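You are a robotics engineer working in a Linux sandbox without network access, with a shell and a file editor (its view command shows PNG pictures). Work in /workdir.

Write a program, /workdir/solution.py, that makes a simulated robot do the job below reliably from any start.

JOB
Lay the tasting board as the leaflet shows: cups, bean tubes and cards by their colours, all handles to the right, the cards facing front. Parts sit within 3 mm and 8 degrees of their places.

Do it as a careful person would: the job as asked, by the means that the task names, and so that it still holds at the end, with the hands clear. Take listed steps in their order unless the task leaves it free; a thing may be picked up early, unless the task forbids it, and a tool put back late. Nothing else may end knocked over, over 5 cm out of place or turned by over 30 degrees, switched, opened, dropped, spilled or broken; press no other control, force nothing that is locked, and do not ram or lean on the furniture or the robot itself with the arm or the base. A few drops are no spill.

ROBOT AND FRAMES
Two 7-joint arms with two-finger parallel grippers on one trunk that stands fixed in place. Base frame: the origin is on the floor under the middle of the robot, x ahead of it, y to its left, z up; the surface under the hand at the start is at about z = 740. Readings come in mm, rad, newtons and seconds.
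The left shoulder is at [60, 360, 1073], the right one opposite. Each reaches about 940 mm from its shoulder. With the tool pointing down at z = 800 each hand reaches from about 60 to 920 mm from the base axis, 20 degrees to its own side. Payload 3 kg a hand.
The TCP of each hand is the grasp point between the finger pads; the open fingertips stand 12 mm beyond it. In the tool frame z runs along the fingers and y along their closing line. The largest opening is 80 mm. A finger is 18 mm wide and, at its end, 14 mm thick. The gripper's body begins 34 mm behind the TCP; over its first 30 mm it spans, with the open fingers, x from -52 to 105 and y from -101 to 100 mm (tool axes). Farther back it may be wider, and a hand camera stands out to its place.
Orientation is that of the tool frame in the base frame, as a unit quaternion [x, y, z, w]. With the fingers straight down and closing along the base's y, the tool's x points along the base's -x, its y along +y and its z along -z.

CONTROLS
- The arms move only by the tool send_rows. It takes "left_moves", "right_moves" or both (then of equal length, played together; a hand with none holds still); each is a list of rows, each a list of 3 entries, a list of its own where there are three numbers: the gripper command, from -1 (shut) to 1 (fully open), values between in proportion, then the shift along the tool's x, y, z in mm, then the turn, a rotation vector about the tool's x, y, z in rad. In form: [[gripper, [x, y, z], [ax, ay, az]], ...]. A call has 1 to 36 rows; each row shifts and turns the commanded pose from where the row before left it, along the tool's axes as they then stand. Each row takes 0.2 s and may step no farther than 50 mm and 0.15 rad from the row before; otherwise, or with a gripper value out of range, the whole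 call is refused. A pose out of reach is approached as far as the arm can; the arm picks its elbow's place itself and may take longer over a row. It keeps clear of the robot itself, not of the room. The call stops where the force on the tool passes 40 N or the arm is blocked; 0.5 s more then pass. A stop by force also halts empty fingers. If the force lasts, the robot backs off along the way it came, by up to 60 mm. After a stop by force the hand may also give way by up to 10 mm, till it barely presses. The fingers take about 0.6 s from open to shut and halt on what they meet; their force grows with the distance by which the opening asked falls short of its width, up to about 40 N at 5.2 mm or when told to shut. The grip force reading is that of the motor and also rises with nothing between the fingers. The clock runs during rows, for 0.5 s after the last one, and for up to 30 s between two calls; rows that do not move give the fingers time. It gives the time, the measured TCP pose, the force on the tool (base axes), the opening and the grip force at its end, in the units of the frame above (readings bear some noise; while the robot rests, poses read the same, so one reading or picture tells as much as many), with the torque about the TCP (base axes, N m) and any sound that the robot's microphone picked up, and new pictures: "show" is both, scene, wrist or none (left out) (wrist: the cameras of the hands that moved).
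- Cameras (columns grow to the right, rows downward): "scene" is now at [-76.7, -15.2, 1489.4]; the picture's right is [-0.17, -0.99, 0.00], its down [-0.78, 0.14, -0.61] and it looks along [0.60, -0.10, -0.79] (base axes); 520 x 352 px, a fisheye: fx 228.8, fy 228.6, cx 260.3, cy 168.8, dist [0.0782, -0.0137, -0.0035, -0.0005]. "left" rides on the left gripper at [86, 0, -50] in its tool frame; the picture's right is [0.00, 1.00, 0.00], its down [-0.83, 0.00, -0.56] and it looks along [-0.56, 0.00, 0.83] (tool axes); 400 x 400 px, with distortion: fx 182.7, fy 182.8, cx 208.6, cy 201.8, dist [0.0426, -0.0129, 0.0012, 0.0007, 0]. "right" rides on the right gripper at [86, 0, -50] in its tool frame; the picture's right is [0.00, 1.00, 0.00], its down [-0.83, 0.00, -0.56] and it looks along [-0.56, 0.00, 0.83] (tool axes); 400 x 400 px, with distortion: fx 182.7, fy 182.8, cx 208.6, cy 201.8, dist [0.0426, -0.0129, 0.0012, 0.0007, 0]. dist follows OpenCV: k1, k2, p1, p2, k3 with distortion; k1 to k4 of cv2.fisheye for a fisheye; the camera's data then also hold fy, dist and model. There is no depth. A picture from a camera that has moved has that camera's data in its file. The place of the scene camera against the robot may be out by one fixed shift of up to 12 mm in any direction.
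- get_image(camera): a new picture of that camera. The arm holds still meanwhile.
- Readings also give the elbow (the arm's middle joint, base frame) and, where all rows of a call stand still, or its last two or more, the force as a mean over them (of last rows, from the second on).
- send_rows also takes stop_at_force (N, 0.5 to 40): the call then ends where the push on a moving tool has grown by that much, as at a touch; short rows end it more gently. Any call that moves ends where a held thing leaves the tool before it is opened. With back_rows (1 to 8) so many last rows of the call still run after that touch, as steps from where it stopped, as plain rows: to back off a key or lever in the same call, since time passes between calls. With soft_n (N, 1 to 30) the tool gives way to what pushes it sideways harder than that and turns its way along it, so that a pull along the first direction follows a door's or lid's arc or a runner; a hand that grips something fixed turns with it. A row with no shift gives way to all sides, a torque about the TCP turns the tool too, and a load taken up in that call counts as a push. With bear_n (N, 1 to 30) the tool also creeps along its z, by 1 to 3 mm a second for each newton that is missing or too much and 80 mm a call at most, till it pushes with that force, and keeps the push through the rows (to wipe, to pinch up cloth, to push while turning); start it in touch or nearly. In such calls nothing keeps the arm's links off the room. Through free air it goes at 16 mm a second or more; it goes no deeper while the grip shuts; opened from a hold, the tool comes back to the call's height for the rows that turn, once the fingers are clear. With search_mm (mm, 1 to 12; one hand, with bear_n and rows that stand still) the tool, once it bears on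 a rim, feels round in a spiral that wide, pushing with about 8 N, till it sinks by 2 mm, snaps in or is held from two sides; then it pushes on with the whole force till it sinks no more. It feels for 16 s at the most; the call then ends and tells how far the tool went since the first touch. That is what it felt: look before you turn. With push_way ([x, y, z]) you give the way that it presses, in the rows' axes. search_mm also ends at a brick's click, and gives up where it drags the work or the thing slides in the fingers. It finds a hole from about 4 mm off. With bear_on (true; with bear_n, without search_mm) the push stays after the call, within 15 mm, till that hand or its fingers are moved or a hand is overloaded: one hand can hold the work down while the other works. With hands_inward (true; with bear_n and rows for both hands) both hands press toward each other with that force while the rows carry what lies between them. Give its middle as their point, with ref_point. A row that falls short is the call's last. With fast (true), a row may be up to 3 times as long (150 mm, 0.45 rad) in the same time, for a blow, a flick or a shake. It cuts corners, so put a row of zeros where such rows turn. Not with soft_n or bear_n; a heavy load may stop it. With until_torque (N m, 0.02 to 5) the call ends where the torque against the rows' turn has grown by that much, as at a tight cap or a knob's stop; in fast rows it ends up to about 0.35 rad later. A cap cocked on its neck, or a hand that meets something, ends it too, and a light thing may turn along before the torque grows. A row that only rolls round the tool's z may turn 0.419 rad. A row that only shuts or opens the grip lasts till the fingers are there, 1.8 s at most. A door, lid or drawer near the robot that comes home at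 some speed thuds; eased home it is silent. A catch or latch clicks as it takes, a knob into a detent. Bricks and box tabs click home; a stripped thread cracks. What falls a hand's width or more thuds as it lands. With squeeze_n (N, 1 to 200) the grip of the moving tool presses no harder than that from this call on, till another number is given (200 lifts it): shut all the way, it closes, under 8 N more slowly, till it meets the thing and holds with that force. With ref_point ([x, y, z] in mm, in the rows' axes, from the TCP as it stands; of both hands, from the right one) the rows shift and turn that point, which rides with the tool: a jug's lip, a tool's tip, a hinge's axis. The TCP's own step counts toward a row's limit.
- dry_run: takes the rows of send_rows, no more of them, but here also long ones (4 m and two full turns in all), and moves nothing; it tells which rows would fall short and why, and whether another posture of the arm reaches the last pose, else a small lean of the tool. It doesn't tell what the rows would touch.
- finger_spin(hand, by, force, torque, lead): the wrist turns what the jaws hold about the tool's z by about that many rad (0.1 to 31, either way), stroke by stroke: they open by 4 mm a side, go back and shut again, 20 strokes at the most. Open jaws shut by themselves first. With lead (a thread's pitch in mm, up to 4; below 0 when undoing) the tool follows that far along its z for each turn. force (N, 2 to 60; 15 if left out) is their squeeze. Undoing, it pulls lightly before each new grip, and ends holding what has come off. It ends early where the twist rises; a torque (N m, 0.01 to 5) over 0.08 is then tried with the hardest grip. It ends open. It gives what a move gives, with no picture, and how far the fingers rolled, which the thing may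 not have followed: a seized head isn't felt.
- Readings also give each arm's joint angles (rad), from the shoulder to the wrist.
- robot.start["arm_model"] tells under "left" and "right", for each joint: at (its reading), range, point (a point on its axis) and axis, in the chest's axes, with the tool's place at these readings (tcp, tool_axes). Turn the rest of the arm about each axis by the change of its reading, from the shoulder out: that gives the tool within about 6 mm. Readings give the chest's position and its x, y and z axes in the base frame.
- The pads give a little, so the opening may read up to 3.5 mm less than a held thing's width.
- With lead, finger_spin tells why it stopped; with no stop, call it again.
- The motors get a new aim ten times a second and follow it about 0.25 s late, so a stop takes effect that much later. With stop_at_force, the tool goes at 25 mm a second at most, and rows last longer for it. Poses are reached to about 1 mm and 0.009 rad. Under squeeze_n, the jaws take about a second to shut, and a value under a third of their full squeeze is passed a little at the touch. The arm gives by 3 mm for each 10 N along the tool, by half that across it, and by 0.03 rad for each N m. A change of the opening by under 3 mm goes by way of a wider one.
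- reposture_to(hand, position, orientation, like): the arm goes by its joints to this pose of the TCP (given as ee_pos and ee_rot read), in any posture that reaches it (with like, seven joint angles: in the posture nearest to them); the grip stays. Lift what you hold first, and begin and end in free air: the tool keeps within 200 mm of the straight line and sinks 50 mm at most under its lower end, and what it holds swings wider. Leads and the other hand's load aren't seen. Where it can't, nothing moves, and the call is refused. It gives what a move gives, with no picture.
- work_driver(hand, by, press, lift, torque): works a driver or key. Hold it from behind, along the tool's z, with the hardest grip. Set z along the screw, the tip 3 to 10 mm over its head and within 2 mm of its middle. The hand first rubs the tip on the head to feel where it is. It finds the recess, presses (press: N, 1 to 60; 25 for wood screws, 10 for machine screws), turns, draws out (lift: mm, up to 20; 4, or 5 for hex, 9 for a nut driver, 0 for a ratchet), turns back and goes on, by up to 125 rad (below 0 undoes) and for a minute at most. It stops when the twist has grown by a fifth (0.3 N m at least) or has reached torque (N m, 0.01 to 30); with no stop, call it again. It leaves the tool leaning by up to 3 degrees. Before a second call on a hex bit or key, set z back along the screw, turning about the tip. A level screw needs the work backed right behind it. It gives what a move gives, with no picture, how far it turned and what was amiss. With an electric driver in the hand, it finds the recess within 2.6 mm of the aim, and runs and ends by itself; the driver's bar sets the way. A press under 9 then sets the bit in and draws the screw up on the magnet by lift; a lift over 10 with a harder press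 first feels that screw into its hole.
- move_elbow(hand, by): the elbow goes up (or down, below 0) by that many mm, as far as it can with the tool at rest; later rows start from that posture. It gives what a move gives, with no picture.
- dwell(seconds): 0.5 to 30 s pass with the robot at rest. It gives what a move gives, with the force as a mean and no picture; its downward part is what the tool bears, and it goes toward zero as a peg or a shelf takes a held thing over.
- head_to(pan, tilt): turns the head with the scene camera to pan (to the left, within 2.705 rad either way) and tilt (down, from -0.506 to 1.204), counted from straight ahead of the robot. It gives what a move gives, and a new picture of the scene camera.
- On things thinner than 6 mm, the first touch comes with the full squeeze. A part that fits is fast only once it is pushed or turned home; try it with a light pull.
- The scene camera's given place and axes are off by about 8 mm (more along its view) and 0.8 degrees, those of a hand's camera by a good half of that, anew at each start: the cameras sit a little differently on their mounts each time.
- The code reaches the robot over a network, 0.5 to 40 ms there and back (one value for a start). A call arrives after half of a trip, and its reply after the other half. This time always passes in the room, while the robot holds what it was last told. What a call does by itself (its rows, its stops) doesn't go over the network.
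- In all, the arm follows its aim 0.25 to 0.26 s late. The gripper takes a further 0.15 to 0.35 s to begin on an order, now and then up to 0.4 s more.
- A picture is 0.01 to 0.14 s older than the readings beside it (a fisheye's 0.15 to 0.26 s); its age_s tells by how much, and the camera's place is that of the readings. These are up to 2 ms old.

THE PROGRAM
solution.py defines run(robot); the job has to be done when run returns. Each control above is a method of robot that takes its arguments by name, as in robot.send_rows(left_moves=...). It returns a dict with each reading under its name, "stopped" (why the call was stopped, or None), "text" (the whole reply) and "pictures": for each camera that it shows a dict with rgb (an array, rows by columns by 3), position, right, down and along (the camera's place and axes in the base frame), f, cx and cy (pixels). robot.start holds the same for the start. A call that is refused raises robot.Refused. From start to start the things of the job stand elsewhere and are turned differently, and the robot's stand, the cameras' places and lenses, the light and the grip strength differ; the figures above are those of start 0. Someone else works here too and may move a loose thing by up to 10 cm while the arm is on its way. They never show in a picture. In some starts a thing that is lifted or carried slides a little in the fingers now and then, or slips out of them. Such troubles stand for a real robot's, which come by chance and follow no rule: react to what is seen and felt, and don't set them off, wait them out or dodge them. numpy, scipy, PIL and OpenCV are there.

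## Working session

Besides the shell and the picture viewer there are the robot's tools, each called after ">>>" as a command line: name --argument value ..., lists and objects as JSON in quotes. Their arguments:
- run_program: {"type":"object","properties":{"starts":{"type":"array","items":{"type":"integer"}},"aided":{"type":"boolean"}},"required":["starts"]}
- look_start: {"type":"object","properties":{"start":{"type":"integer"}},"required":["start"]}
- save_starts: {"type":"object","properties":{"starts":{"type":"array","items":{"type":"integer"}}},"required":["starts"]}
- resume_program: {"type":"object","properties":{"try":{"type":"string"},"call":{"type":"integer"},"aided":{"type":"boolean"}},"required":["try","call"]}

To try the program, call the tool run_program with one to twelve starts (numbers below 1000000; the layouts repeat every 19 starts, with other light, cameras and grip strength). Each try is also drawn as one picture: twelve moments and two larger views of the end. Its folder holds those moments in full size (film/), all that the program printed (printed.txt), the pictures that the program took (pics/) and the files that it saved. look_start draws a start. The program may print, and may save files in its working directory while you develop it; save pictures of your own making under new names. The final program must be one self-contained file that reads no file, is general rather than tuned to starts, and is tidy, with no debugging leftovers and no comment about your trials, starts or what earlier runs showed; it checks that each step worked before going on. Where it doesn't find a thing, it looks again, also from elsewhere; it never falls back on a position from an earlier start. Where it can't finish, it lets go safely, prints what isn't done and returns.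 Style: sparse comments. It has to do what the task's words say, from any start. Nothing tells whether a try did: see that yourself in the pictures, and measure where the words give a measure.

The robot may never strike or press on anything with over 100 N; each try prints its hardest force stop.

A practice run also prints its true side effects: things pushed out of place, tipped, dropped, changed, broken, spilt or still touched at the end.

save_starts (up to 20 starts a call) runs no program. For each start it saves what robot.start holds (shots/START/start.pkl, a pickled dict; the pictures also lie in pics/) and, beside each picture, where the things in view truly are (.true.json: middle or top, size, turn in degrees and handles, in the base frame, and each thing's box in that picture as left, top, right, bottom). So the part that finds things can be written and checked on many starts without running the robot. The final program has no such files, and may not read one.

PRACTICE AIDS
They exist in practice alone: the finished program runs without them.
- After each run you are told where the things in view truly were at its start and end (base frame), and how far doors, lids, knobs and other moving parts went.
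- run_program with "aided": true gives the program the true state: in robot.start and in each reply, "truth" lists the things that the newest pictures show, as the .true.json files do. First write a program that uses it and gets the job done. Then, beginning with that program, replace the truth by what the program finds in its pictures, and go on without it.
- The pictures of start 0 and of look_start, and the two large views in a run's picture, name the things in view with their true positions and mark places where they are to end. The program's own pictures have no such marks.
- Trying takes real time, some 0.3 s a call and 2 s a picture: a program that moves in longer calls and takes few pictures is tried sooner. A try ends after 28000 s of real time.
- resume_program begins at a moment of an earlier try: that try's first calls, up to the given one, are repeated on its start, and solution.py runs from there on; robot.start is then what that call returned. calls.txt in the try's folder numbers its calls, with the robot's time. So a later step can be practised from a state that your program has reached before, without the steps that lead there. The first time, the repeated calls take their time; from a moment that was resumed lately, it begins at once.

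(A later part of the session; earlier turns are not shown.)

```bash
cd /workdir && cat src/d_view.py src/e_find.py
```

```text
# ---------------------------------------------------------------- pictures

def blur(image, sigma):
    return cv2.GaussianBlur(image, (0, 0), sigma)


def disc(radius):
    return cv2.getStructuringElement(cv2.MORPH_ELLIPSE, (2 * round(radius) + 1,) * 2)


def sample(image, uv, method=cv2.INTER_LINEAR):
    count = uv.size // 2
    flat = np.zeros((count // 1024 + 1, 1024, 2), np.float32)
    flat.reshape(-1, 2)[:count] = uv.reshape(-1, 2)
    values = cv2.remap(image, flat, None, method, borderMode=cv2.BORDER_REPLICATE)
    return values.reshape(-1, *image.shape[2:])[:count].reshape(uv.shape[:-1] + image.shape[2:])


def chroma(rgb):
    """Redness and blueness, whatever the brightness."""
    ln = np.log(rgb + 4)
    return ln[..., ::2] - ln[..., 1:2]


class View:
    """A hand camera's picture; it follows the arm's current estimate of the camera's mount."""

    def __init__(self, picture, arm):
        self.arm, self.tool, self.width = arm, arm.pose(), arm.width()
        self.rgb = picture["rgb"].astype(np.float32)
        self.given = shift(*picture["position"])
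        self.given[:3, :3] = np.stack([picture["right"], picture["down"], picture["along"]], 1)
        self.optics = [float(v) for v in (picture["f"], picture["fy"], picture["cx"] - 0.5, picture["cy"] - 0.5,
                                          *picture["dist"][:4])]
        self.mask_fingers()

    @property
    def camera(self):
        return self.given @ self.arm.mount

    def lens(self, x, y, z):
        fx, fy, cx, cy, k1, k2, p1, p2 = self.optics
        z = np.maximum(z, 0.01)
        x, y = x / z, y / z
        r2 = np.minimum(x * x + y * y, 3)
        gain = 1 + r2 * (k1 + k2 * r2) + 2 * p1 * np.clip(y, -2, 2) + 2 * p2 * np.clip(x, -2, 2)
        return np.stack([(x * gain + p2 * r2) * fx + cx, (y * gain + p1 * r2) * fy + cy], -1)

    def project(self, points):
        camera = self.camera
        return self.lens(*np.moveaxis((points - camera[:3, 3]) @ camera[:3, :3], -1, 0))

    def mask_fingers(self):
        inner = self.width / 2
        solids = [grid([-20, 20], [-100, 100], [-34])]
        for side in (-1, 1):
            solids.append(grid([-9.5, 9.5], [side * (inner - 1), side * (inner + 15)], [-7, 12]))
            solids.append(np.r_[grid([-10, 10], [side * (inner + 6), side * (inner + 16)], [-4]),
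                                grid([-11, 11], [side * (inner + 8), side * (inner + 27)], [-20, -36])])
        hand = np.zeros(self.rgb.shape[:2], np.uint8)
        for solid in solids:
            cv2.fillConvexPoly(hand, cv2.convexHull(self.project(apply(self.tool, solid)).round().astype(np.int32)), 1)
        hand = cv2.dilate(hand, disc(12 if self.arm.white is None else 2))
        self.free = np.pad(1 - hand[3:-3, 3:-3], 3)

    def sees(self, uv):
        return sample(self.free, uv, cv2.INTER_NEAREST) > 0

    @cached_property
    def ridges(self):
        """Edges as doubled-angle vectors of even strength, sharp and in two degrees of blur."""
        ln = np.log(self.rgb + 12)
        layers = np.dstack([blur(ln.mean(2), 0.8), blur(ln[..., ::2] - ln[..., 1:2], 1.1)])
        gx, gy = cv2.Scharr(layers, -1, 1, 0), cv2.Scharr(layers, -1, 0, 1)
        field = np.dstack([(gx * gx - gy * gy).sum(2), 2 * (gx * gy).sum(2)])
        energy = norm(field)
        field *= (self.free / (blur(cv2.dilate(energy, np.ones((5, 5))), 1) + 9 * np.percentile(energy, 25)))[..., None]
        field -= blur(field, 4)
        return field * 1.4, blur(field, 1.0) * 2.0, blur(field, 1.8) * 3.2

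    @cached_property
    def paint(self):
        a, b = np.moveaxis(chroma(blur(self.rgb, 0.6)) - self.arm.white, -1, 0).astype(np.float32)
        excess = {"red": np.minimum(a - 0.15, a + 1.5 * b - 0.08), "green": np.minimum(-a - 0.04, -b - 0.3 * a - 0.02),
                  "blue": np.minimum(b, 0.5 * b - a) - 0.09, "brown": 2 * np.minimum(-b - 0.6 * a - 0.08, a - 0.1),
                  "pale": 2.5 * (0.2 - np.maximum(np.abs(a), np.abs(b)))}
        return {colour: np.clip(value / 0.2, 0, 1) for colour, value in excess.items()}

    def near_paint(self, colour):
        return np.minimum(8 * blur(self.paint[colour], 8), 1)

    def glints(self):
        light = np.log(blur(self.rgb.min(2), 1.1) + 12)
        xx, yy, xy = (cv2.Sobel(light, -1, *order) for order in ((2, 0), (0, 2), (1, 1)))
        return blur(cv2.dilate(np.maximum(-(xx + yy) / 2 - np.hypot((xx - yy) / 2, xy), 0), disc(3)), 1.5)

    def brightest(self):
        light = blur(self.rgb.mean(2), 1.5)
        return (light > 0.72 * np.percentile(light, 85)).astype(np.float32)


def overlay(views, layer, points):
    """The mean of a layer over the views that see each point, and how many do."""
    total = count = 0
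    for view in views:
        uv = view.project(points)
        seen = view.sees(uv)
        total, count = total + (sample(layer(view), uv) * seen if seen.any() else 0.0 * seen), count + seen
    return total / np.maximum(count, 1), count


# ---------------------------------------------------------------- the board's pose and the cameras' mounts

CELL = 4.0
FLOOR_PLAN = grid(np.arange(0, 1200, CELL), np.arange(-1000, 1000, CELL), [0]).reshape(300, 500, 3)


def cells(points):
    """Indices into a map of the floor plan."""
    return tuple(np.clip((points[..., k] - FLOOR_PLAN[0, 0, k]) / CELL + 0.5, 0, FLOOR_PLAN.shape[k] - 1).astype(int) for k in (0, 1))


def board_edges():
    """Rows of point, outward normal and the colour contrast that falls across the edge."""
    contrast = {"red": (1, -0.5, -0.5), "green": (-1, 1, 0), "blue": (-1, 0, 1)}
    rows = []
    for s in (-1, 1):
        for colour, x in COLUMNS.items():
            rows += [(x + t, -68 + 4 * s, 0.3, 0, s, 0, *contrast[colour]) for t in spaced(-42, 42, 8)]
            rows += [(x + 46 * s, -68 + t, 0.3, s, 0, 0, *contrast[colour]) for t in (-1.2, 0, 1.2)]
            rows += [(x + t, 82 + 8.3 * s, 0.3, 0, s, 0, 0.2, 0.6, -0.8) for t in spaced(-26, 26, 9)]
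            rows += [(x + 31.3 * s, 82 + t, 0.3, s, 0, 0, 0.2, 0.6, -0.8) for t in (-5.5, 5.5)]
        rows += [(t, 105 * s, 0, 0, s, 0, -0.33, -0.33, -0.33) for t in spaced(-190, 190, 10)]
        rows += [(200 * s, t, 0, s, 0, 0, -0.33, -0.33, -0.33) for t in spaced(-95, 95, 10)]
    return np.array(rows, float)


BOARD_EDGES = board_edges()


def guess_board(views, height):
    """The reddest rectangle of the board's size, but for a half turn, and how much it stands out."""
    redness, count = overlay(views, lambda v: np.clip(chroma(v.rgb)[..., 0] - np.median(chroma(v.rgb)[..., 0]), -0.3, 0.3),
                             FLOOR_PLAN + (0, 0, height))
    window = grid(*[np.arange(-64, 65) * CELL] * 2, [0]).reshape(129, 129, 3)
    best = 0, None
    for yaw in range(0, 180, 3):
        outside = (np.abs(apply(turn(z=-yaw), window)[..., :2]) - BOARD_HALF).max(-1)
        inner, rim = (outside < 0) & (outside > -50), (outside >= 0) & (outside < 28)
        response = cv2.filter2D(redness, -1, inner / inner.sum() - rim / rim.sum())
        if response.max() > best[0]:
            best = response.max(), shift(*FLOOR_PLAN.reshape(-1, 3)[response.argmax(), :2], height) @ turn(z=yaw)
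    return best[::-1]


def match_board(view, board, reach):
    points, normals = apply(board, BOARD_EDGES[:, :3]), BOARD_EDGES[:, 3:6] @ board[:3, :3].T
    uv = view.project(points)
    along = unit(view.project(points + np.cross([0, 0, 0.5], normals)) - uv)
    across = along[:, ::-1] * [1, -1]
    across *= np.sign(((view.project(points + normals / 2) - uv) * across).sum(1, keepdims=True))
    s = np.arange(-reach - 2, reach + 2.01, 0.25)
    line = uv[:, None] + across[:, None] * s[:, None]
    profile = sum(sample(view.rgb, line + along[:, None] * k, cv2.INTER_CUBIC) for k in (-0.7, 0, 0.7)) / 3
    fall = -4 * ndimage.gaussian_filter1d((profile * BOARD_EDGES[:, None, 6:]).sum(-1), 3, axis=1, order=1)
    best = fall[:, 8:-8].argmax(1) + 8
    left, peak, right = (fall[np.arange(len(best)), best + k] for k in (-1, 0, 1))
    offset = s[best] + 0.125 * np.clip((left - right) / (left - 2 * peak + right - 1e-9), -1, 1)
    is_outline = BOARD_EDGES[:, 2] == 0
    usable = view.sees(uv) & (~is_outline | (((view.camera[:3, 3] - points) * normals).sum(1) < -5))
    found = usable & (peak > 3) & (peak >= np.maximum(left, right))
    return found, (uv + across * offset[:, None])[found], across[found], usable.sum()


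def fit_board(views, board, arms=(), reaches=(10, 7, 5, 3, 2)):
    """Refines the board's pose, and the mounts of the given arms; also returns the share of edges that fit."""
    for reach in reaches:
        matches = [match_board(view, board, reach) for view in views]
        mounts = [arm.mount for arm in arms]

        def place(x):
            for arm, mount, change in zip(arms, mounts, x[4:].reshape(-1, 6)):
                arm.mount = mount @ shift(*change[:3]) @ turn(*change[3:])
            return board @ shift(x[0], x[1], x[3] if arms else 0) @ turn(z=x[2])

        def residuals(x):
            points = apply(place(x), BOARD_EDGES[:, :3])
            errors = [((view.project(points[found]) - at) * across).sum(1)
                      for view, (found, at, across, _) in zip(views, matches)]
            return np.concatenate(errors + [0.02 * x])

        fit = least_squares(residuals, np.zeros(4 + 6 * len(arms)), loss="cauchy", f_scale=max(reach / 5, 0.5), max_nfev=25)
        board = place(fit.x)
    return board, (np.abs(fit.fun[:-len(fit.x)]) < 0.8).sum() / max(sum(m[3] for m in matches), 30)


def colour_cast(views, board):
    wood = apply(board, grid(spaced(-180, 180, 6), [-8, -4, 0, 60], [0]))
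    colours = [sample(view.rgb, uv)[view.sees(uv)] for view in views for uv in [view.project(wood)]]
    return np.median(chroma(np.concatenate(colours)), 0) - (0.30, -0.16)


# ---------------------------------------------------------------- edge models of the parts

# An edge shows against the background only, also on a near face, from any side, or where the cup does not hide it.
# A patch tests the paint of a face.
OUTLINE, CREASE, CLEAR, HANDLE, PATCH = range(5)


def mesh_edges(rings, modes, painted, step):
    """Rows of middle, vector, left and right face normal, mode, left and right paint for a stack of rings."""
    rings = np.asarray(rings, float)
    around, up = np.roll(rings, -1, 1) - rings, np.diff(rings, axis=0)
    normals = unit(np.cross(around[:-1] + around[1:], up))
    rows = []

    def add(start, vector, stride, *rest):
        count = max(round(norm(vector) / stride), 1)
        rows.extend(np.hstack([start + vector * (k + 0.5) / count, vector / count, *rest]) for k in range(count))

    for i, j in np.ndindex(normals.shape[:2]):
        if normals[i, j - 1] @ normals[i, j] < 0.9999:
            add(rings[i, j], up[i, j], 1.5 * step, normals[i, j - 1], normals[i, j], OUTLINE, painted[i], painted[i])
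        if i:
            add(rings[i, j], around[i, j], step, normals[i, j], normals[i - 1, j], modes[i], painted[i], painted[i - 1])
    return np.array(rows)


def lathe(profile, step, squash=1.0, x=0.0):
    """The profile lists radius, height, the ring's mode and whether the band above it is painted."""
    profile = [(1, profile[0][1], OUTLINE, 0)] + profile + [(1, profile[-1][1], OUTLINE, 0)]
    count = int(np.clip(2 * np.pi * max(p[0] for p in profile) / step, 8, 36))
    rings = [ring(r / np.cos(np.pi / count) ** 0.7, z, count) * [1, squash, 1] + [x, 0, 0] for r, z, _, _ in profile]
    return mesh_edges(rings, [p[2] for p in profile], [p[3] for p in profile], step)


def rod(path, mode, paint, step):
    """The path lists x, z, half the width and half the thickness."""
    path = np.array(path, float)
    ways = unit(np.gradient(path[:, :2], axis=0))
    c, s, _ = ring(1, 0, 6 if step > 8 else 10).T
    rings = [np.c_[x + dz * t * c, w * s, z - dx * t * c] for (x, z, w, t), (dx, dz) in zip(path, ways)]
    edges = mesh_edges(rings, [OUTLINE] * len(path), [paint] * len(path), step)
    edges[:, 12] = mode
    return edges


def patches(points, vector, normal, painted):
    return np.array([[*p, *vector, *normal, *normal, PATCH, painted, 0] for p in points])


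def frame(half, low, high, y):
    return [(-half, y, low), (-half, y, high), (half, y, high), (half, y, low)]


def edge_model(kind, step):
    if kind == "card":
        rings = [frame(1, 30, 32, -1), frame(26, 23.4, 56.5, -1), frame(29.8, 0, 62, -1), frame(29.8, 0, 62, 1), frame(1, 30, 32, 1)]
        label = grid([-18, 0, 18], [0], [30, 40, 52])
        pieces = [mesh_edges(rings, [OUTLINE, CREASE, OUTLINE, OUTLINE], [0, 1, 1, 1], step),
                  patches(label, (0, 0, 12), (0, -1, -0.35), 0), patches(label, (0, 0, 12), (0, 1, -0.35), 1)]
    elif kind == "tube":
        pieces = [lathe([(11.4, 0, OUTLINE, 0), (10.85, 46, CREASE, 1), (10.85, 74.85, CREASE, 0), (9.4, 85.85, CREASE, 0)], step)]
    elif kind == "glass":
        pieces = [lathe([(19.6, 0, CLEAR, 0), (23.5, 72.5, CLEAR, 0)], step)]
    elif kind == "dish":
        pieces = [lathe([(21.35, 0, OUTLINE, 0), (23.15, 20, OUTLINE, 0), (25.25, 42.1, CREASE, 0), (21.8, 42.1, CREASE, 0)], step)]
    elif kind == "cup":
        a = np.radians(spaced(-115, 115, 6 * step))
        pieces = [lathe([(15.7, 0, OUTLINE, 1), (19.9, 10, OUTLINE, 1), (23.6, 28, OUTLINE, 1), (28.4, 51.4, OUTLINE, 1),
                         (24.7, 52, CREASE, 0)], step),
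                  rod(np.c_[32 + 8.8 * np.cos(a), 36 + 9.6 * np.sin(a), np.full((len(a), 2), (3.15, 3.6))], HANDLE, 1, step)]
    else:
        pieces = [lathe([(8.2, 1.2, OUTLINE, 0), (13.65, 5.65, CREASE, 0)], step, 0.66, -32.5),
                  rod([(-19, 2.6, 2.4, 1), (38, 2.2, 4.15, 1), (46, 2.2, 2.85, 1), (47, 2.2, 0.3, 0.3)], OUTLINE, 0, step),
                  patches(grid([-33, 0, 15, 28, 40], [0], [3]), (0, 6, 0), (0, 0, 1), 1)]
    return np.concatenate(pieces).astype(np.float32)


FINE = {kind: edge_model(kind, 4) for kind in ORDER}
COARSE = {kind: edge_model(kind, 7 if kind == "spoon" else 12) for kind in ORDER}
TYPICAL_SCORE = {"card": 0.6, "tube": 0.52, "glass": 0.38, "dish": 0.21, "cup": 0.64, "spoon": 0.25}
CLEAR_MATCH, FAIR_MATCH, FAINT_MATCH = 0.8, 0.58, 0.38    # as shares of the typical score

# The leaflet leans back from its lower edge; its outline and its dark picture of the laid board mark it.
LEAFLET_LEAN = turn(x=-30)
LEAFLET_EDGES = np.concatenate([
    mesh_edges(apply(LEAFLET_LEAN @ shift(x), np.array([frame(1, low + 20, low + 22, 0), frame(half, low, high, 0),
                                                       frame(half + 1, low - 1, high + 1, 0)])), [OUTLINE, CREASE], [0, 0], 12)
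    for x, half, low, high in ((0, 210, 0, 297), (134.5, 60.5, 13, 76), (0, 67.5, 93, 181))]).astype(np.float32)
LEAFLET_SURFACE = apply(LEAFLET_LEAN, grid(spaced(-212, 212, 12), [0], spaced(0, 300, 12)))


# ---------------------------------------------------------------- finding parts in pictures

def behind_cup(points, eyes):
    rays = points + unit(eyes[:, None] - points) * np.array([6, 14, 22, 32])[:, None, None, None]
    return ((rays[..., 2] < HEIGHT["cup"]) & (np.hypot(rays[..., 0], rays[..., 1]) < radius("cup", rays[..., 2]))).any(0)


def evidence(view, edges, colour, poses, level):
    """For each pose, the support that the view gives to its edges, and their length in pixels."""
    M = (inv(view.camera) @ poses).astype(np.float32)
    eye = -np.einsum("nij,ni->nj", M[:, :3, :3], M[:, :3, 3])
    left, right = (eye @ n.T > (n * edges[:, :3]).sum(1) for n in (edges[:, 6:9], edges[:, 9:12]))
    mode = edges[:, 12]
    shown = (left ^ right) | (left & ((mode == CREASE) | (mode == PATCH))) | (mode == CLEAR)
    shown[:, mode == HANDLE] &= ~behind_cup(edges[mode == HANDLE, :3], eye)
    i, j = np.nonzero(shown)
    M, rows = M[i, :3], edges[j]
    points = np.einsum("nij,nj->in", M[:, :, :3], rows[:, :3]) + M[:, :, 3].T
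    uv = view.lens(*points)
    along = 8 * (view.lens(*(points + np.einsum("nij,nj->in", M[:, :, :3], rows[:, 3:6]) / 8)) - uv)
    length = np.hypot(*along.T) + 1e-6
    c, s = along.T / length
    doubled = c * c - s * s, 2 * c * s
    ridge = sample(view.ridges[level], uv)
    support, penalty = -ridge[:, 0] * doubled[0] - ridge[:, 1] * doubled[1], 0
    length *= view.sees(uv)
    is_patch = rows[:, 12] == PATCH
    if colour:
        aside = np.c_[s, -c] * (1.2 + 0.5 * level)
        one, other = (sample(view.paint[colour], at) for at in (uv + aside, uv - aside))
        if colour in COLUMNS:
            support = 0.6 * (support + (rows[:, 13] * left[i, j] - rows[:, 14] * right[i, j]) * (one - other))
        penalty = np.bincount(i, 0.5 * is_patch * length * np.abs((one + other) / 2 - rows[:, 13]), len(poses))

    def balanced(weights):
        """A sum in which the prevailing direction counts less, so that straight lines alone match badly."""
        total, u, v = (np.bincount(i, weights * ~is_patch * k, len(poses)) for k in (1, *doubled))
        return total - 0.75 * np.hypot(u, v)

    return balanced(support * length) - penalty, balanced(length)


def score(edges, colour, poses, views, level=0):
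    def mean_support(some):
        support, length = np.sum([evidence(view, some, colour, poses, level) for view in views], 0)
        return support / (length + 40)

    if colour != "pale":
        return mean_support(edges)
    # A spoon's bowl and handle both have to be there.
    halves = mean_support(edges[edges[:, 0] < -19]), mean_support(edges[edges[:, 0] >= -19])
    return 0.75 * np.minimum(*halves) + 0.25 * np.maximum(*halves)


def refine(edges, colour, pose, views, pivot, spread, levels=(2, 2, 1, 1, 1, 0, 0, 0, 0), **options):
    """The best pose nearby, and its score; the spread gives the shifts and turns to try along the pivot's axes."""
    def nudged(x):
        return pivot @ shift(*x.T[:3]) @ turn(*x.T[3:]) @ inv(pivot) @ pose

    pose = nudged(maximise(lambda x, level: score(edges, colour, nudged(x), views, level), spread, levels, **options))
    return pose, score(edges, colour, pose[None], views)[0]


def fit(part, pose, views, spread, pivot=None, hidden=-9.0, **options):
    """Refines a pose of the part, by default about its middle and along the base's axes; also returns the match."""
    if pivot is None:
        pivot = shift(*(pose @ middle(part.kind))[:3, 3])
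    edges = FINE[part.kind]
    pose, value = refine(edges[edges[:, 2] > hidden], part.paint, pose, views, pivot, spread, **options)
    return pose, value / TYPICAL_SCORE[part.kind]


def best_views(views, centre, count, size=35):
    """The nearest views that show most of a ball round the centre."""
    ball = centre + size * np.r_[ring(1, 0, 8), np.eye(3)[2:], np.zeros((1, 3))]
    shares = [view.sees(view.project(ball)).mean() for view in views]
    merits = [share ** 2 / norm(view.camera[:3, 3] - centre) for view, share in zip(views, shares)]
    return [views[i] for i in np.argsort(merits)[::-1][:count] if shares[i] >= 0.5 and merits[i] > 1 / 1100]


def sweep(edges, colour, attitudes, spots, views, keep):
    """The most promising poses, well apart, among all attitudes at all spots."""
    found, values = [], []
    tiles = np.unique(spots[:, :2] // 64, axis=0, return_inverse=True)[1].ravel()
    for tile in range(tiles.max(initial=-1) + 1):
        here = spots[tiles == tile]
        near = best_views(views, here.mean(0) + (0, 0, 20), 5, 50)
        if len(near) < 2:
            continue
        poses = (shift(*here.T)[:, None] @ attitudes).reshape(-1, 4, 4)
        for some, share in ((near[:2], 12), (near, 8)):
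            value = score(edges, colour, poses, some, 2)
            order = np.argsort(-value)[:len(poses) // share + 12]
            poses, value = poses[order], value[order]
        found += list(poses)
        values += list(value)
    kept = []
    for T in (found[i] for i in np.argsort(values)[::-1]):
        if len(kept) == keep:
            break
        if all(gap(T, other) > 14 or (T[:3, :3] * other[:3, :3]).sum() < 2.5 for other in kept):
            kept.append(T)
    return kept


def find_leaflet(views, behind):
    """The leaflet's pose, looked for round the given one, and its score."""
    tries = behind @ shift(*grid(spaced(-200, 200, 5), spaced(-70, 130, 4)).T)
    tries = (tries[:, None] @ turn(z=spaced(-15, 15, 3))).reshape(-1, 4, 4)
    near = best_views(views, behind[:3, 3] + (30, 0, 50), 6, 120)
    value = np.concatenate([score(LEAFLET_EDGES[::4], None, some, near[:3], 2) for some in np.array_split(tries, 10)])
    return max((refine(LEAFLET_EDGES, None, T, near, T, (4, 4, 2, 0, 0, 1.5)) for T in tries[np.argsort(-value)[:6]]),
               key=lambda result: result[1])
```

```bash
cd /workdir && cat src/f_scene.py src/g_plan.py
```

```text
# ---------------------------------------------------------------- what is known of the table

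def attitudes(kind, has_fallen):
    if kind == "spoon":
        return turn(z=np.arange(0, 360, 3)) @ shift(32.5)
    step = 12 if has_fallen else {"card": 15, "cup": 60}.get(kind, 360)
    return np.concatenate([turn(z=np.arange(0, 360, step)) @ T for T in (FALLEN[kind] if has_fallen else [np.eye(4)])])


def spin_spread(kind, pose, degrees):
    return 0 if kind in SPINS_FREELY and lean(pose) < 5 else degrees


class Scene:
    def __init__(self):
        self.board = None
        self.parts = [Part(kind, colour) for kind in COLOURED for colour in COLUMNS]
        self.parts += [Part("dish")] + [Part(kind) for kind in ("glass", "spoon") for _ in COLUMNS]
        self.fixtures = np.zeros((0, 3))                    # points on the leaflet and the cloth
        self.missed = []                                    # sightings where the fingers closed on nothing
        self.ends = np.array([-np.inf, np.inf])             # of the table, along y; a wall may stand there
        self.inside = np.zeros(FLOOR_PLAN.shape[:2])        # distance from the table's edge
        self.bare = np.zeros(FLOOR_PLAN.shape[:2], bool)
        self.open = np.zeros(FLOOR_PLAN.shape[:2], bool)    # where a part can be

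    @property
    def table(self):
        return TABLE_ABOUT if self.board is None else self.board[2, 3] - BOARD_THICK

    def over_board(self, points, margin=0.0):
        local = (points - self.board[:3, 3]) @ self.board[:3, :3]
        return (np.abs(local[..., :2]) < BOARD_HALF + margin).all(-1)

    def seat(self, kind, column):
        x, y, z = SEATS[kind]
        return self.board @ shift(COLUMNS[column] + x, y, z)

    def known(self, without=None):
        return [part for part in self.parts if part.pose is not None and part is not without]

    def obstacles(self, without=None):
        return np.concatenate([self.fixtures] + [part.points() for part in self.known(without)])

    def is_phantom(self, kind, pose):
        return sum(other.kind == kind and gap(other.pose, pose) < 12 for other in self.missed) > 2

    def doubt(self, part):
        self.missed.append(Part(part.kind, pose=part.pose))

    def move_board(self, pose):
        for part in self.known():
            if self.over_board(part.centre()):
                part.pose = pose @ inv(self.board) @ part.pose
        self.board = pose

    def map_table(self, views, leaflet):
        plane = FLOOR_PLAN + (0, 0, self.table)
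        self.bare = ndimage.binary_opening(overlay(views, View.brightest, plane)[0] > 0.6, disc(2))
        top = np.zeros(self.bare.shape, np.uint8)
        wide = ndimage.binary_opening(self.bare, disc(7)) | self.over_board(plane, 60)
        cv2.fillConvexPoly(top, cv2.convexHull(cv2.findNonZero(wide.astype(np.uint8))), 1)
        self.inside = CELL * ndimage.distance_transform_edt(top)
        self.ends = plane[cells(self.board[:3, 3])[0], top[cells(self.board[:3, 3])[0]] > 0, 1][[0, -1]]

        # The cloth is the room that looks green from every side, above a wide green patch.
        def green(view):
            return cv2.dilate(view.paint["green"], disc(2))

        cloth = ndimage.binary_opening(overlay(views, green, plane)[0] > 0.7, disc(12))
        room = (plane[::2, ::2][cloth[::2, ::2]][:, None] + np.outer(spaced(8, 112, 13), [0, 0, 1])).reshape(-1, 3)
        self.fixtures = np.r_[room[overlay(views, green, room)[0] > 0.85], apply(leaflet, LEAFLET_SURFACE)]
        x, y, _ = np.moveaxis(apply(inv(leaflet), plane), -1, 0)
        self.open = (self.inside > 10) & ~ndimage.binary_erosion(cloth, disc(4)) & ~((np.abs(x) < 205) & (y > 0))

    def hidden(self, kind, pose):
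        """How much of the part's foot may be out of sight in a holder or a seat."""
        if kind == "spoon" or lean(pose) > 30:
            return -9.0
        if self.over_board(pose[:3, 3]):
            return max(self.board[2, 3] - pose[2, 3] - 3, -9.0)
        return 14.0 if kind in ("card", "tube") else -9.0

    def supports(self, kind, pose):
        """The heights of the surfaces on which the part may rest there."""
        if self.over_board((pose @ middle(kind))[:3, 3]):
            return self.board[2, 3] + np.array([0, SEATS[kind][2]])
        return self.table + np.array([0, MAT_THICK, REST_THICK][:2 + (kind == "spoon")])

    def measure(self, part, pose, views):
        """The pose near a rough one that several views agree on, and its match."""
        kind, hidden = part.kind, self.hidden(part.kind, pose)
        views = best_views(views, (pose @ middle(kind))[:3, 3], 6)
        if len(views) < 3:
            return pose, 0.0
        spin = spin_spread(kind, levelled(kind, pose), 6)
        pose, match = fit(part, pose, views, (3, 3, 2, 0, 0, spin), hidden=hidden, levels=(2, 1, 1, 1, 0), count=100)
        if match < 0.6 * FAINT_MATCH:
            return pose, match
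        centre = shift(*(pose @ middle(kind))[:3, 3])
        variants = np.array([pose, centre @ turn(z=180) @ inv(centre) @ pose])
        pose = variants[score(FINE[kind], part.paint, variants, views, 1).argmax()]
        if kind == "cup":
            variants = pose @ turn(z=np.arange(0, 360, 4))
            pose = variants[score(FINE[kind][FINE[kind][:, 12] == HANDLE], part.paint, variants, views, 1).argmax()]

        flat = levelled(kind, pose)
        rises = self.supports(kind, flat) - lowest(kind, flat)
        rests = [fit(part, shift(z=rise) @ flat, views, (1.2 + abs(rise) / 3,) * 2 + (0, 0, 0, spin / 2), hidden=hidden,
                     levels=(1, 1, 0, 0, 0), count=100) for rise in rises if abs(rise) < max(10, np.abs(rises).min() + 1)]
        rest, match = max(rests, key=lambda result: result[1])
        spread = (3, 3, 3, 0 if kind == "spoon" else 8, 8, 0 if kind in SPINS_FREELY else 4)
        propped, better = fit(part, pose, views, spread, pose @ middle(kind), hidden, levels=(2, 2, 1, 1, 1, 0, 0, 0))
        if better > match + 0.25 and lowest(kind, propped) > self.supports(kind, propped).min() - 2:
            return propped, better
        return rest, match

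    def spots(self, part, views, region, turned):
        """Points on the ground where the pictures hint at such a part."""
        region = region & self.open
        for other in self.known():
            if other.kind in PROFILE:
                region = region & (norm(FLOOR_PLAN[..., :2] - other.centre()[:2]) > radius(other.kind, 30) + 4)
        flat, on_board = FLOOR_PLAN + (0, 0, self.table), self.over_board(FLOOR_PLAN)
        covered = region & ~on_board & ndimage.binary_dilation(~self.bare, disc(3))
        rests = (MAT_THICK, REST_THICK) if part.kind == "spoon" else (MAT_THICK,)
        stands = lean(turned[0]) < 30
        spots = [flat[region & ~on_board], flat[region & on_board & (part.kind != "card" or not stands)] + (0, 0, BOARD_THICK)]
        spots = np.concatenate(spots + [flat[covered] + (0, 0, rest) for rest in rests])
        if part.kind == "spoon":
            hint, count = overlay(views, View.glints, spots + (0, 0, 4))
            return (spots[np.argsort(-hint * (count > 1))[:320], None] + grid([-1, 1], [-1, 1], [0])).reshape(-1, 3)
        if part.colour or (part.kind == "dish" and stands):
            hint, count = overlay(views, lambda view: view.near_paint(part.colour or "brown"),
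                                  spots + (turned[0] @ middle(part.kind))[:3, 3] * (0, 0, 1))
        else:
            hint, count = overlay(views, lambda view: np.ones_like(view.free), spots)
        seats = np.array([self.seat(kind, column)[:3, 3] for kind in ORDER[:5] for column in COLUMNS])
        return np.r_[spots[(hint > 0.5) & (count > 2)], seats[region[cells(seats)] & stands]]

    def search(self, part, views, region, wanted):
        """Poses where such a part seems to be, with their matches, best first."""
        found = []
        for has_fallen in (False, True)[:1 + len(FALLEN[part.kind])]:
            turned = attitudes(part.kind, has_fallen)
            edges = COARSE[part.kind]
            edges = edges[edges[:, 2] > (14 if part.kind in ("card", "tube") and not has_fallen else -9)]
            rough = sweep(edges, part.paint, turned, self.spots(part, views, region, turned), views, 4 + 4 * wanted)
            results, found = found + [self.measure(part, pose, views) for pose in rough], []
            for pose, match in sorted(results, key=lambda result: -result[1]):
                rivals = self.known() + [Part(part.kind, pose=other) for other, _ in found]
                if match > FAINT_MATCH and not self.is_phantom(part.kind, pose) and not any(collide(Part(part.kind, pose=pose), other) for other in rivals):
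                    found.append((pose, match))
            if sum(match > CLEAR_MATCH for _, match in found) >= wanted:
                break
        return found


def depth_inside(part, points):
    x, y, z = apply(inv(part.pose), points).T
    if part.kind in PROFILE:
        return np.minimum(radius(part.kind, z) - np.hypot(x, y), np.minimum(z, HEIGHT[part.kind] - z)).max()
    return 8 - cKDTree(part.points()).query(points)[0].min() if part.kind == "spoon" else 0.0


def collide(a, b):
    """Whether two parts would fill the same room."""
    if norm(a.centre() - b.centre()) > 100:
        return False
    return norm(a.centre() - b.centre()) < 15 or max(depth_inside(a, b.points()), depth_inside(b, a.points())) > 5


# ---------------------------------------------------------------- grasps and routes

@dataclass
class Grasp:
    tool: np.ndarray        # in the part's frame
    contact: np.ndarray     # the point of the part between the pads
    width: float
    cost: float


def grasps(kind):
    found = []

    def add(contact, yaw, pitch, beyond, width, cost):
        """The fingertips reach that far beyond the contact."""
        tool = tool_pose(contact, yaw, pitch) @ shift(z=beyond - 12)
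        fingers = clearance(tool, CUP_HANDLE, width + 6)[1] if kind == "cup" else np.inf
        room = min(clearance(tool, SURFACE[kind], width)[0] - 2, fingers)
        if room > 1:
            found.append(Grasp(tool, np.array(contact, float), width, cost + max(5 / room - 1, 0)))

    if kind == "card":
        for yaw, side in itertools.product((90, 270), (-1, 1)):
            for pitch in (0, 15, 30, 35, 40, 45, 50, 55, 60)[side > 0:]:
                add((0, 0, 56), yaw, side * pitch, 9, 60.0, 0.0)
            for z in (25, 33):
                add((0, 0, z), yaw, side * 90, 1, 60.0, 1.0)
        for yaw, pitch in itertools.product((0, 180), (-30, -15, 0, 15, 30)):
            add((0, 0, 52), yaw, pitch, 9, 2.0, 3.0)
    elif kind == "spoon":
        for yaw, x in itertools.product((0, 180), (-8, 4, 16, 26, 32, 37)):
            add((x, 0, 2.2), yaw, 0, 3.3, 7.0, (x / 50) ** 2 + yaw / 600)
        for yaw in (0, 180):
            add((-32.5, 0, 4.5), yaw, 0, 2.5, 18.0, 2.5)
    else:
        below = {"tube": (22, 13, 40), "glass": (16, 10, 30), "dish": (13, 8), "cup": (11, 6, 22, 32)}[kind]
        for (rank, under), pitch, side, beyond, yaw in itertools.product(
                enumerate(below), (0, 15, 30, 40, 50, 60, 75, 88), (-1, 1), (9, 4), range(0, 360, 15)):
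            if pitch or side > 0:
                z = HEIGHT[kind] - under
                add((0, 0, z), yaw, side * pitch, beyond, 2 * radius(kind, z), 0.3 * rank + 0.8 * (beyond < 9))
    return found


def awkwardness(tools):
    """A cost for fingers that do not point down or do not close on the level."""
    tilt, slope = 180 - lean(tools), np.degrees(np.arcsin(np.abs(tools[..., 2, 1]).clip(0, 1)))
    return np.where((tilt > 63) | (slope > 17), np.inf, (tilt / 45) ** 2 + (slope / 12) ** 2)


def spun(kind, poses):
    return (poses[:, None] @ turn(z=np.arange(0, 360, 15 if kind in SPINS_FREELY else 360))).reshape(-1, 4, 4)


@dataclass
class Plan:
    arm: Arm
    grasp: Grasp
    goal: np.ndarray        # the part's pose when it is let go
    rest: np.ndarray        # and when it has settled
    take_opening: float
    put_opening: float
    cost: float


class Planner:
    def __init__(self, scene, arms):
        self.scene, self.arms = scene, arms
        self.grasps = {kind: grasps(kind) for kind in ORDER}
        self.shunned = {arm: [] for arm in arms}    # tool poses that did not work

    def headroom(self, points):
        scene = self.scene
        ground = np.where(scene.over_board(points, 1.5), BOARD_THICK, MAT_THICK * ~scene.bare[cells(points)])
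        return points[:, 2] - scene.table - ground

    def crowding(self, part, pose, grasp, others):
        """A cost for the lack of room round a hand that comes straight down, and the gap for each finger."""
        tool = pose @ grasp.tool
        body, fingers = np.min([clearance(shift(z=up) @ tool, others, grasp.width) for up in (0, 25)], 0)
        skin = apply(tool, HAND_SKIN)
        body = min(body, self.headroom(skin).min(), ((skin[:, 1:2] - self.scene.ends) * (1, -1)).min() - 25)
        tips = apply(tool, finger_skin(grasp.width + 8))
        low = tips[:, 2] - lowest(part.kind, pose)
        low = np.where(self.scene.over_board(tips, 1.5) | self.scene.over_board(pose[:3, 3], 40), self.headroom(tips), low).min()
        is_flat = part.kind == "spoon" or grasp.contact[2] < 40 and part.kind == "card"
        if body < 2 or fingers < 3.5 or low < (-1.5 if is_flat else 0.8):
            return np.inf, 0
        return max(14 / body - 1, 0) + max(10 / fingers - 1, 0) + (0 if is_flat else max(3 / low - 1, 0)), np.clip(fingers - 2.5, 2.5, 8)

    def effort(self, arm, tools):
        cost = awkwardness(tools) + np.maximum(arm.strain(tools), arm.strain(shift(z=70) @ tools))
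        for bad in self.shunned[arm]:
            cost += 6 * ((gap(tools, bad) < 9) & ((tools[..., :3, :3] * bad[:3, :3]).sum((-1, -2)) > 2.85))
        return cost + np.maximum(-arm.side * tools[..., 1, 3], 0) / 300

    def direct(self, part, goals):
        """The cheapest way for one arm to carry the part to one of the goals, or None."""
        options = [g for g in self.grasps[part.kind] if np.isfinite(awkwardness(part.pose @ g.tool))]
        if not options or not len(goals):
            return None
        tools = np.array([g.tool for g in options])
        take, put = part.pose @ tools, goals[:, None] @ tools
        costs = np.array([self.effort(arm, take) + self.effort(arm, put) + np.abs(arm.twist(take) - arm.twist(put)) / 400
                          + np.abs(heading(take @ DOWN)) / 900 for arm in self.arms])
        costs += np.array([g.cost for g in options]) + gap(goals, part.pose)[:, None] / 300
        others = self.scene.obstacles(without=part)
        rooms, best = {}, None

        def room(pose, grasp):
            key = (pose @ grasp.tool).round(2).tobytes()
            if key not in rooms:
                rooms[key] = self.crowding(part, pose, grasp, others[norm(others - pose[:3, 3]) < 330])
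            return rooms[key]

        for a, j, i in zip(*np.unravel_index(np.argsort(costs, None)[:np.isfinite(costs).sum()], costs.shape)):
            grasp, bound = options[i], np.inf if best is None else best.cost
            if costs[a, j, i] > bound - 0.1:
                break
            first, wide = room(part.pose, grasp)
            if costs[a, j, i] + first < bound:
                second, narrow = room(goals[j], grasp)
                if costs[a, j, i] + first + second < bound:
                    best = Plan(self.arms[a], grasp, goals[j], goals[j], min(grasp.width + 2 * wide, FULL_OPENING),
                                grasp.width + 2 * min(narrow, 4), costs[a, j, i] + first + second)
        return best

    def free_spots(self, part):
        """Points on the bare table, well apart and near the part, where it can be put down."""
        scene = self.scene
        room = CELL * ndimage.distance_transform_edt(scene.bare & ~scene.over_board(FLOOR_PLAN))
        spots = FLOOR_PLAN[(room > 44) & (scene.inside > 52) & scene.open] + (0, 0, scene.table)
        spots = spots[cKDTree(scene.obstacles(without=part)[:, :2]).query(spots[:, :2])[0] > 55]
        chosen = []
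        while len(spots) and len(chosen) < 10:
            chosen.append(spots[(norm(spots - part.centre()) + norm(spots - scene.board[:3, 3])).argmin()])
            spots = spots[norm(spots - chosen[-1]) > 70]
        return shift(*np.reshape(chosen, (-1, 3)).T)

    def halts(self, part, seat):
        """Poses where the part can wait for a better grasp: upright ones first, then lying ones."""
        kind = part.kind
        if kind == "card":
            upright = (seat @ turn(z=180))[None]
            sides = [self.scene.board @ turn(z=90 * k) @ shift(along, BOARD_HALF[1 - k % 2] - 8)
                     for k in range(4) for along in spaced(-1, 1, 0.25 + 0.25 * (k % 2)) * (BOARD_HALF[k % 2] - 40)]
            face_up = part.pose[2, 1] < 0
            lying = np.array(sides) @ (FALLEN[kind][0] if face_up else turn(z=180) @ FALLEN[kind][1])
            others = cKDTree(self.scene.obstacles(without=part))
            lying = lying[[others.query(apply(T, SURFACE[kind]))[0].min() > 8 for T in lying]]
        else:
            spots = self.free_spots(part)
            upright = (spots[:, None] @ turn(z=np.arange(0, 360, 30))).reshape(-1, 4, 4)
            now = shift(*-part.centre()[:2], -part.points()[:, 2].min()) @ part.pose
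            lying = (spots[:, None] @ turn(z=np.arange(0, 360, 30)) @ now).reshape(-1, 4, 4)
        return [upright] + [lying] * bool(lean(part.pose) > 45)

    def plan(self, part, seat):
        """The next carry that takes the part to its seat or to a halt on the way, or None."""
        goals = spun(part.kind, seat[None])
        if part.kind == "spoon":
            rolls = np.array([0, -6, 6, -12, 12])
            goals = shift(z=2.5 + 0.3 * np.abs(rolls)) @ seat @ turn(x=rolls)
        best = self.direct(part, goals)
        if best is not None:
            best.rest = seat if part.kind == "spoon" else best.goal
            if best.cost < 9:
                return best
        start = part.pose
        for halts in self.halts(part, seat):
            left = halts
            for _ in range(8):
                first = self.direct(part, left)
                if first is None:
                    break
                part.pose = first.goal
                second = self.direct(part, goals)
                part.pose = start
                if second is not None:
                    return first if best is None or first.cost + second.cost < best.cost else best
                left = left[(gap(left, first.goal) > 50) | ((left[:, :3, :3] * first.goal[:3, :3]).sum((1, 2)) < 2.4)]
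            if best is not None:
                break
            goals = np.r_[goals, halts]
        return best

    def route(self, arm, goal):
        """Rows that take the hand over everything to the goal, or to a safe height above it.

        A load is kept low and away from the table's edge, in case it slips.
        """
        scene, loaded = self.scene, arm.load is not None
        low = loaded and len(scene.known()) == len(scene.parts)
        heights = np.full(FLOOR_PLAN.shape[:2], scene.table + (BOARD_THICK if low else 100), np.float32)
        points = scene.obstacles(without=arm.load)
        np.maximum.at(heights, cells(points), points[:, 2])
        heights = cv2.dilate(heights, disc(3 if loaded else 5)) + 12
        body = np.r_[HAND_SKIN, finger_skin(arm.width() if loaded else FULL_OPENING)]
        if loaded:
            body = np.r_[body, apply(arm.held, SURFACE[arm.load.kind])]

        start, end = arm.unwound(arm.aim, goal)
        s = np.linspace(0, 1, int(max(norm((end - start)[:2]) / 10, norm((end - start)[3:]) / 5, 12)))
        line = start + np.outer(s, end - start)
        body = apply(wound(line), body)
        bends = np.sin(np.pi * np.outer(s, (1, 2, 3)))

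        def bent(x):
            aside = bends @ x.reshape(-1, 3, 2)
            lift = (heights[cells(body[..., :2] + aside[:, :, None])] - body[..., 2]).max(-1).clip(0)
            z = line[:, 2] + ndimage.maximum_filter1d(lift, 3, mode="nearest")
            z = np.minimum(np.maximum.accumulate(z, 1), np.maximum.accumulate(z[:, ::-1], 1)[:, ::-1])
            return np.dstack([line[:, :2] + aside, z, np.broadcast_to(line[:, 3:], z.shape + (3,))])

        def value(x, _):
            paths = bent(x)
            toll = 1 + np.minimum(arm.strain(wound(paths)), 30) + (paths[..., 2] - line[:, 2]) / (12 if loaded else 80)
            if loaded:
                toll += np.maximum(1 - scene.inside[cells(paths)] / 110, 0) * 8
            return -(toll[:, 1:] * (norm(np.diff(paths[..., :2], axis=1)) + 2)).sum(1) / 300

        size = min(norm((end - start)[:2]) / 4 + 15, 70)
        path = bent(maximise(value, size * np.repeat((1, 0.6, 0.4), 2), range(5 if loaded else 2), 80))[0]
        step = 20 if loaded else 44
        rise = paced(np.array([start, path[0]]), step) if path[0, 2] > start[2] + 0.5 else []
        return rise + paced(path, step)
```

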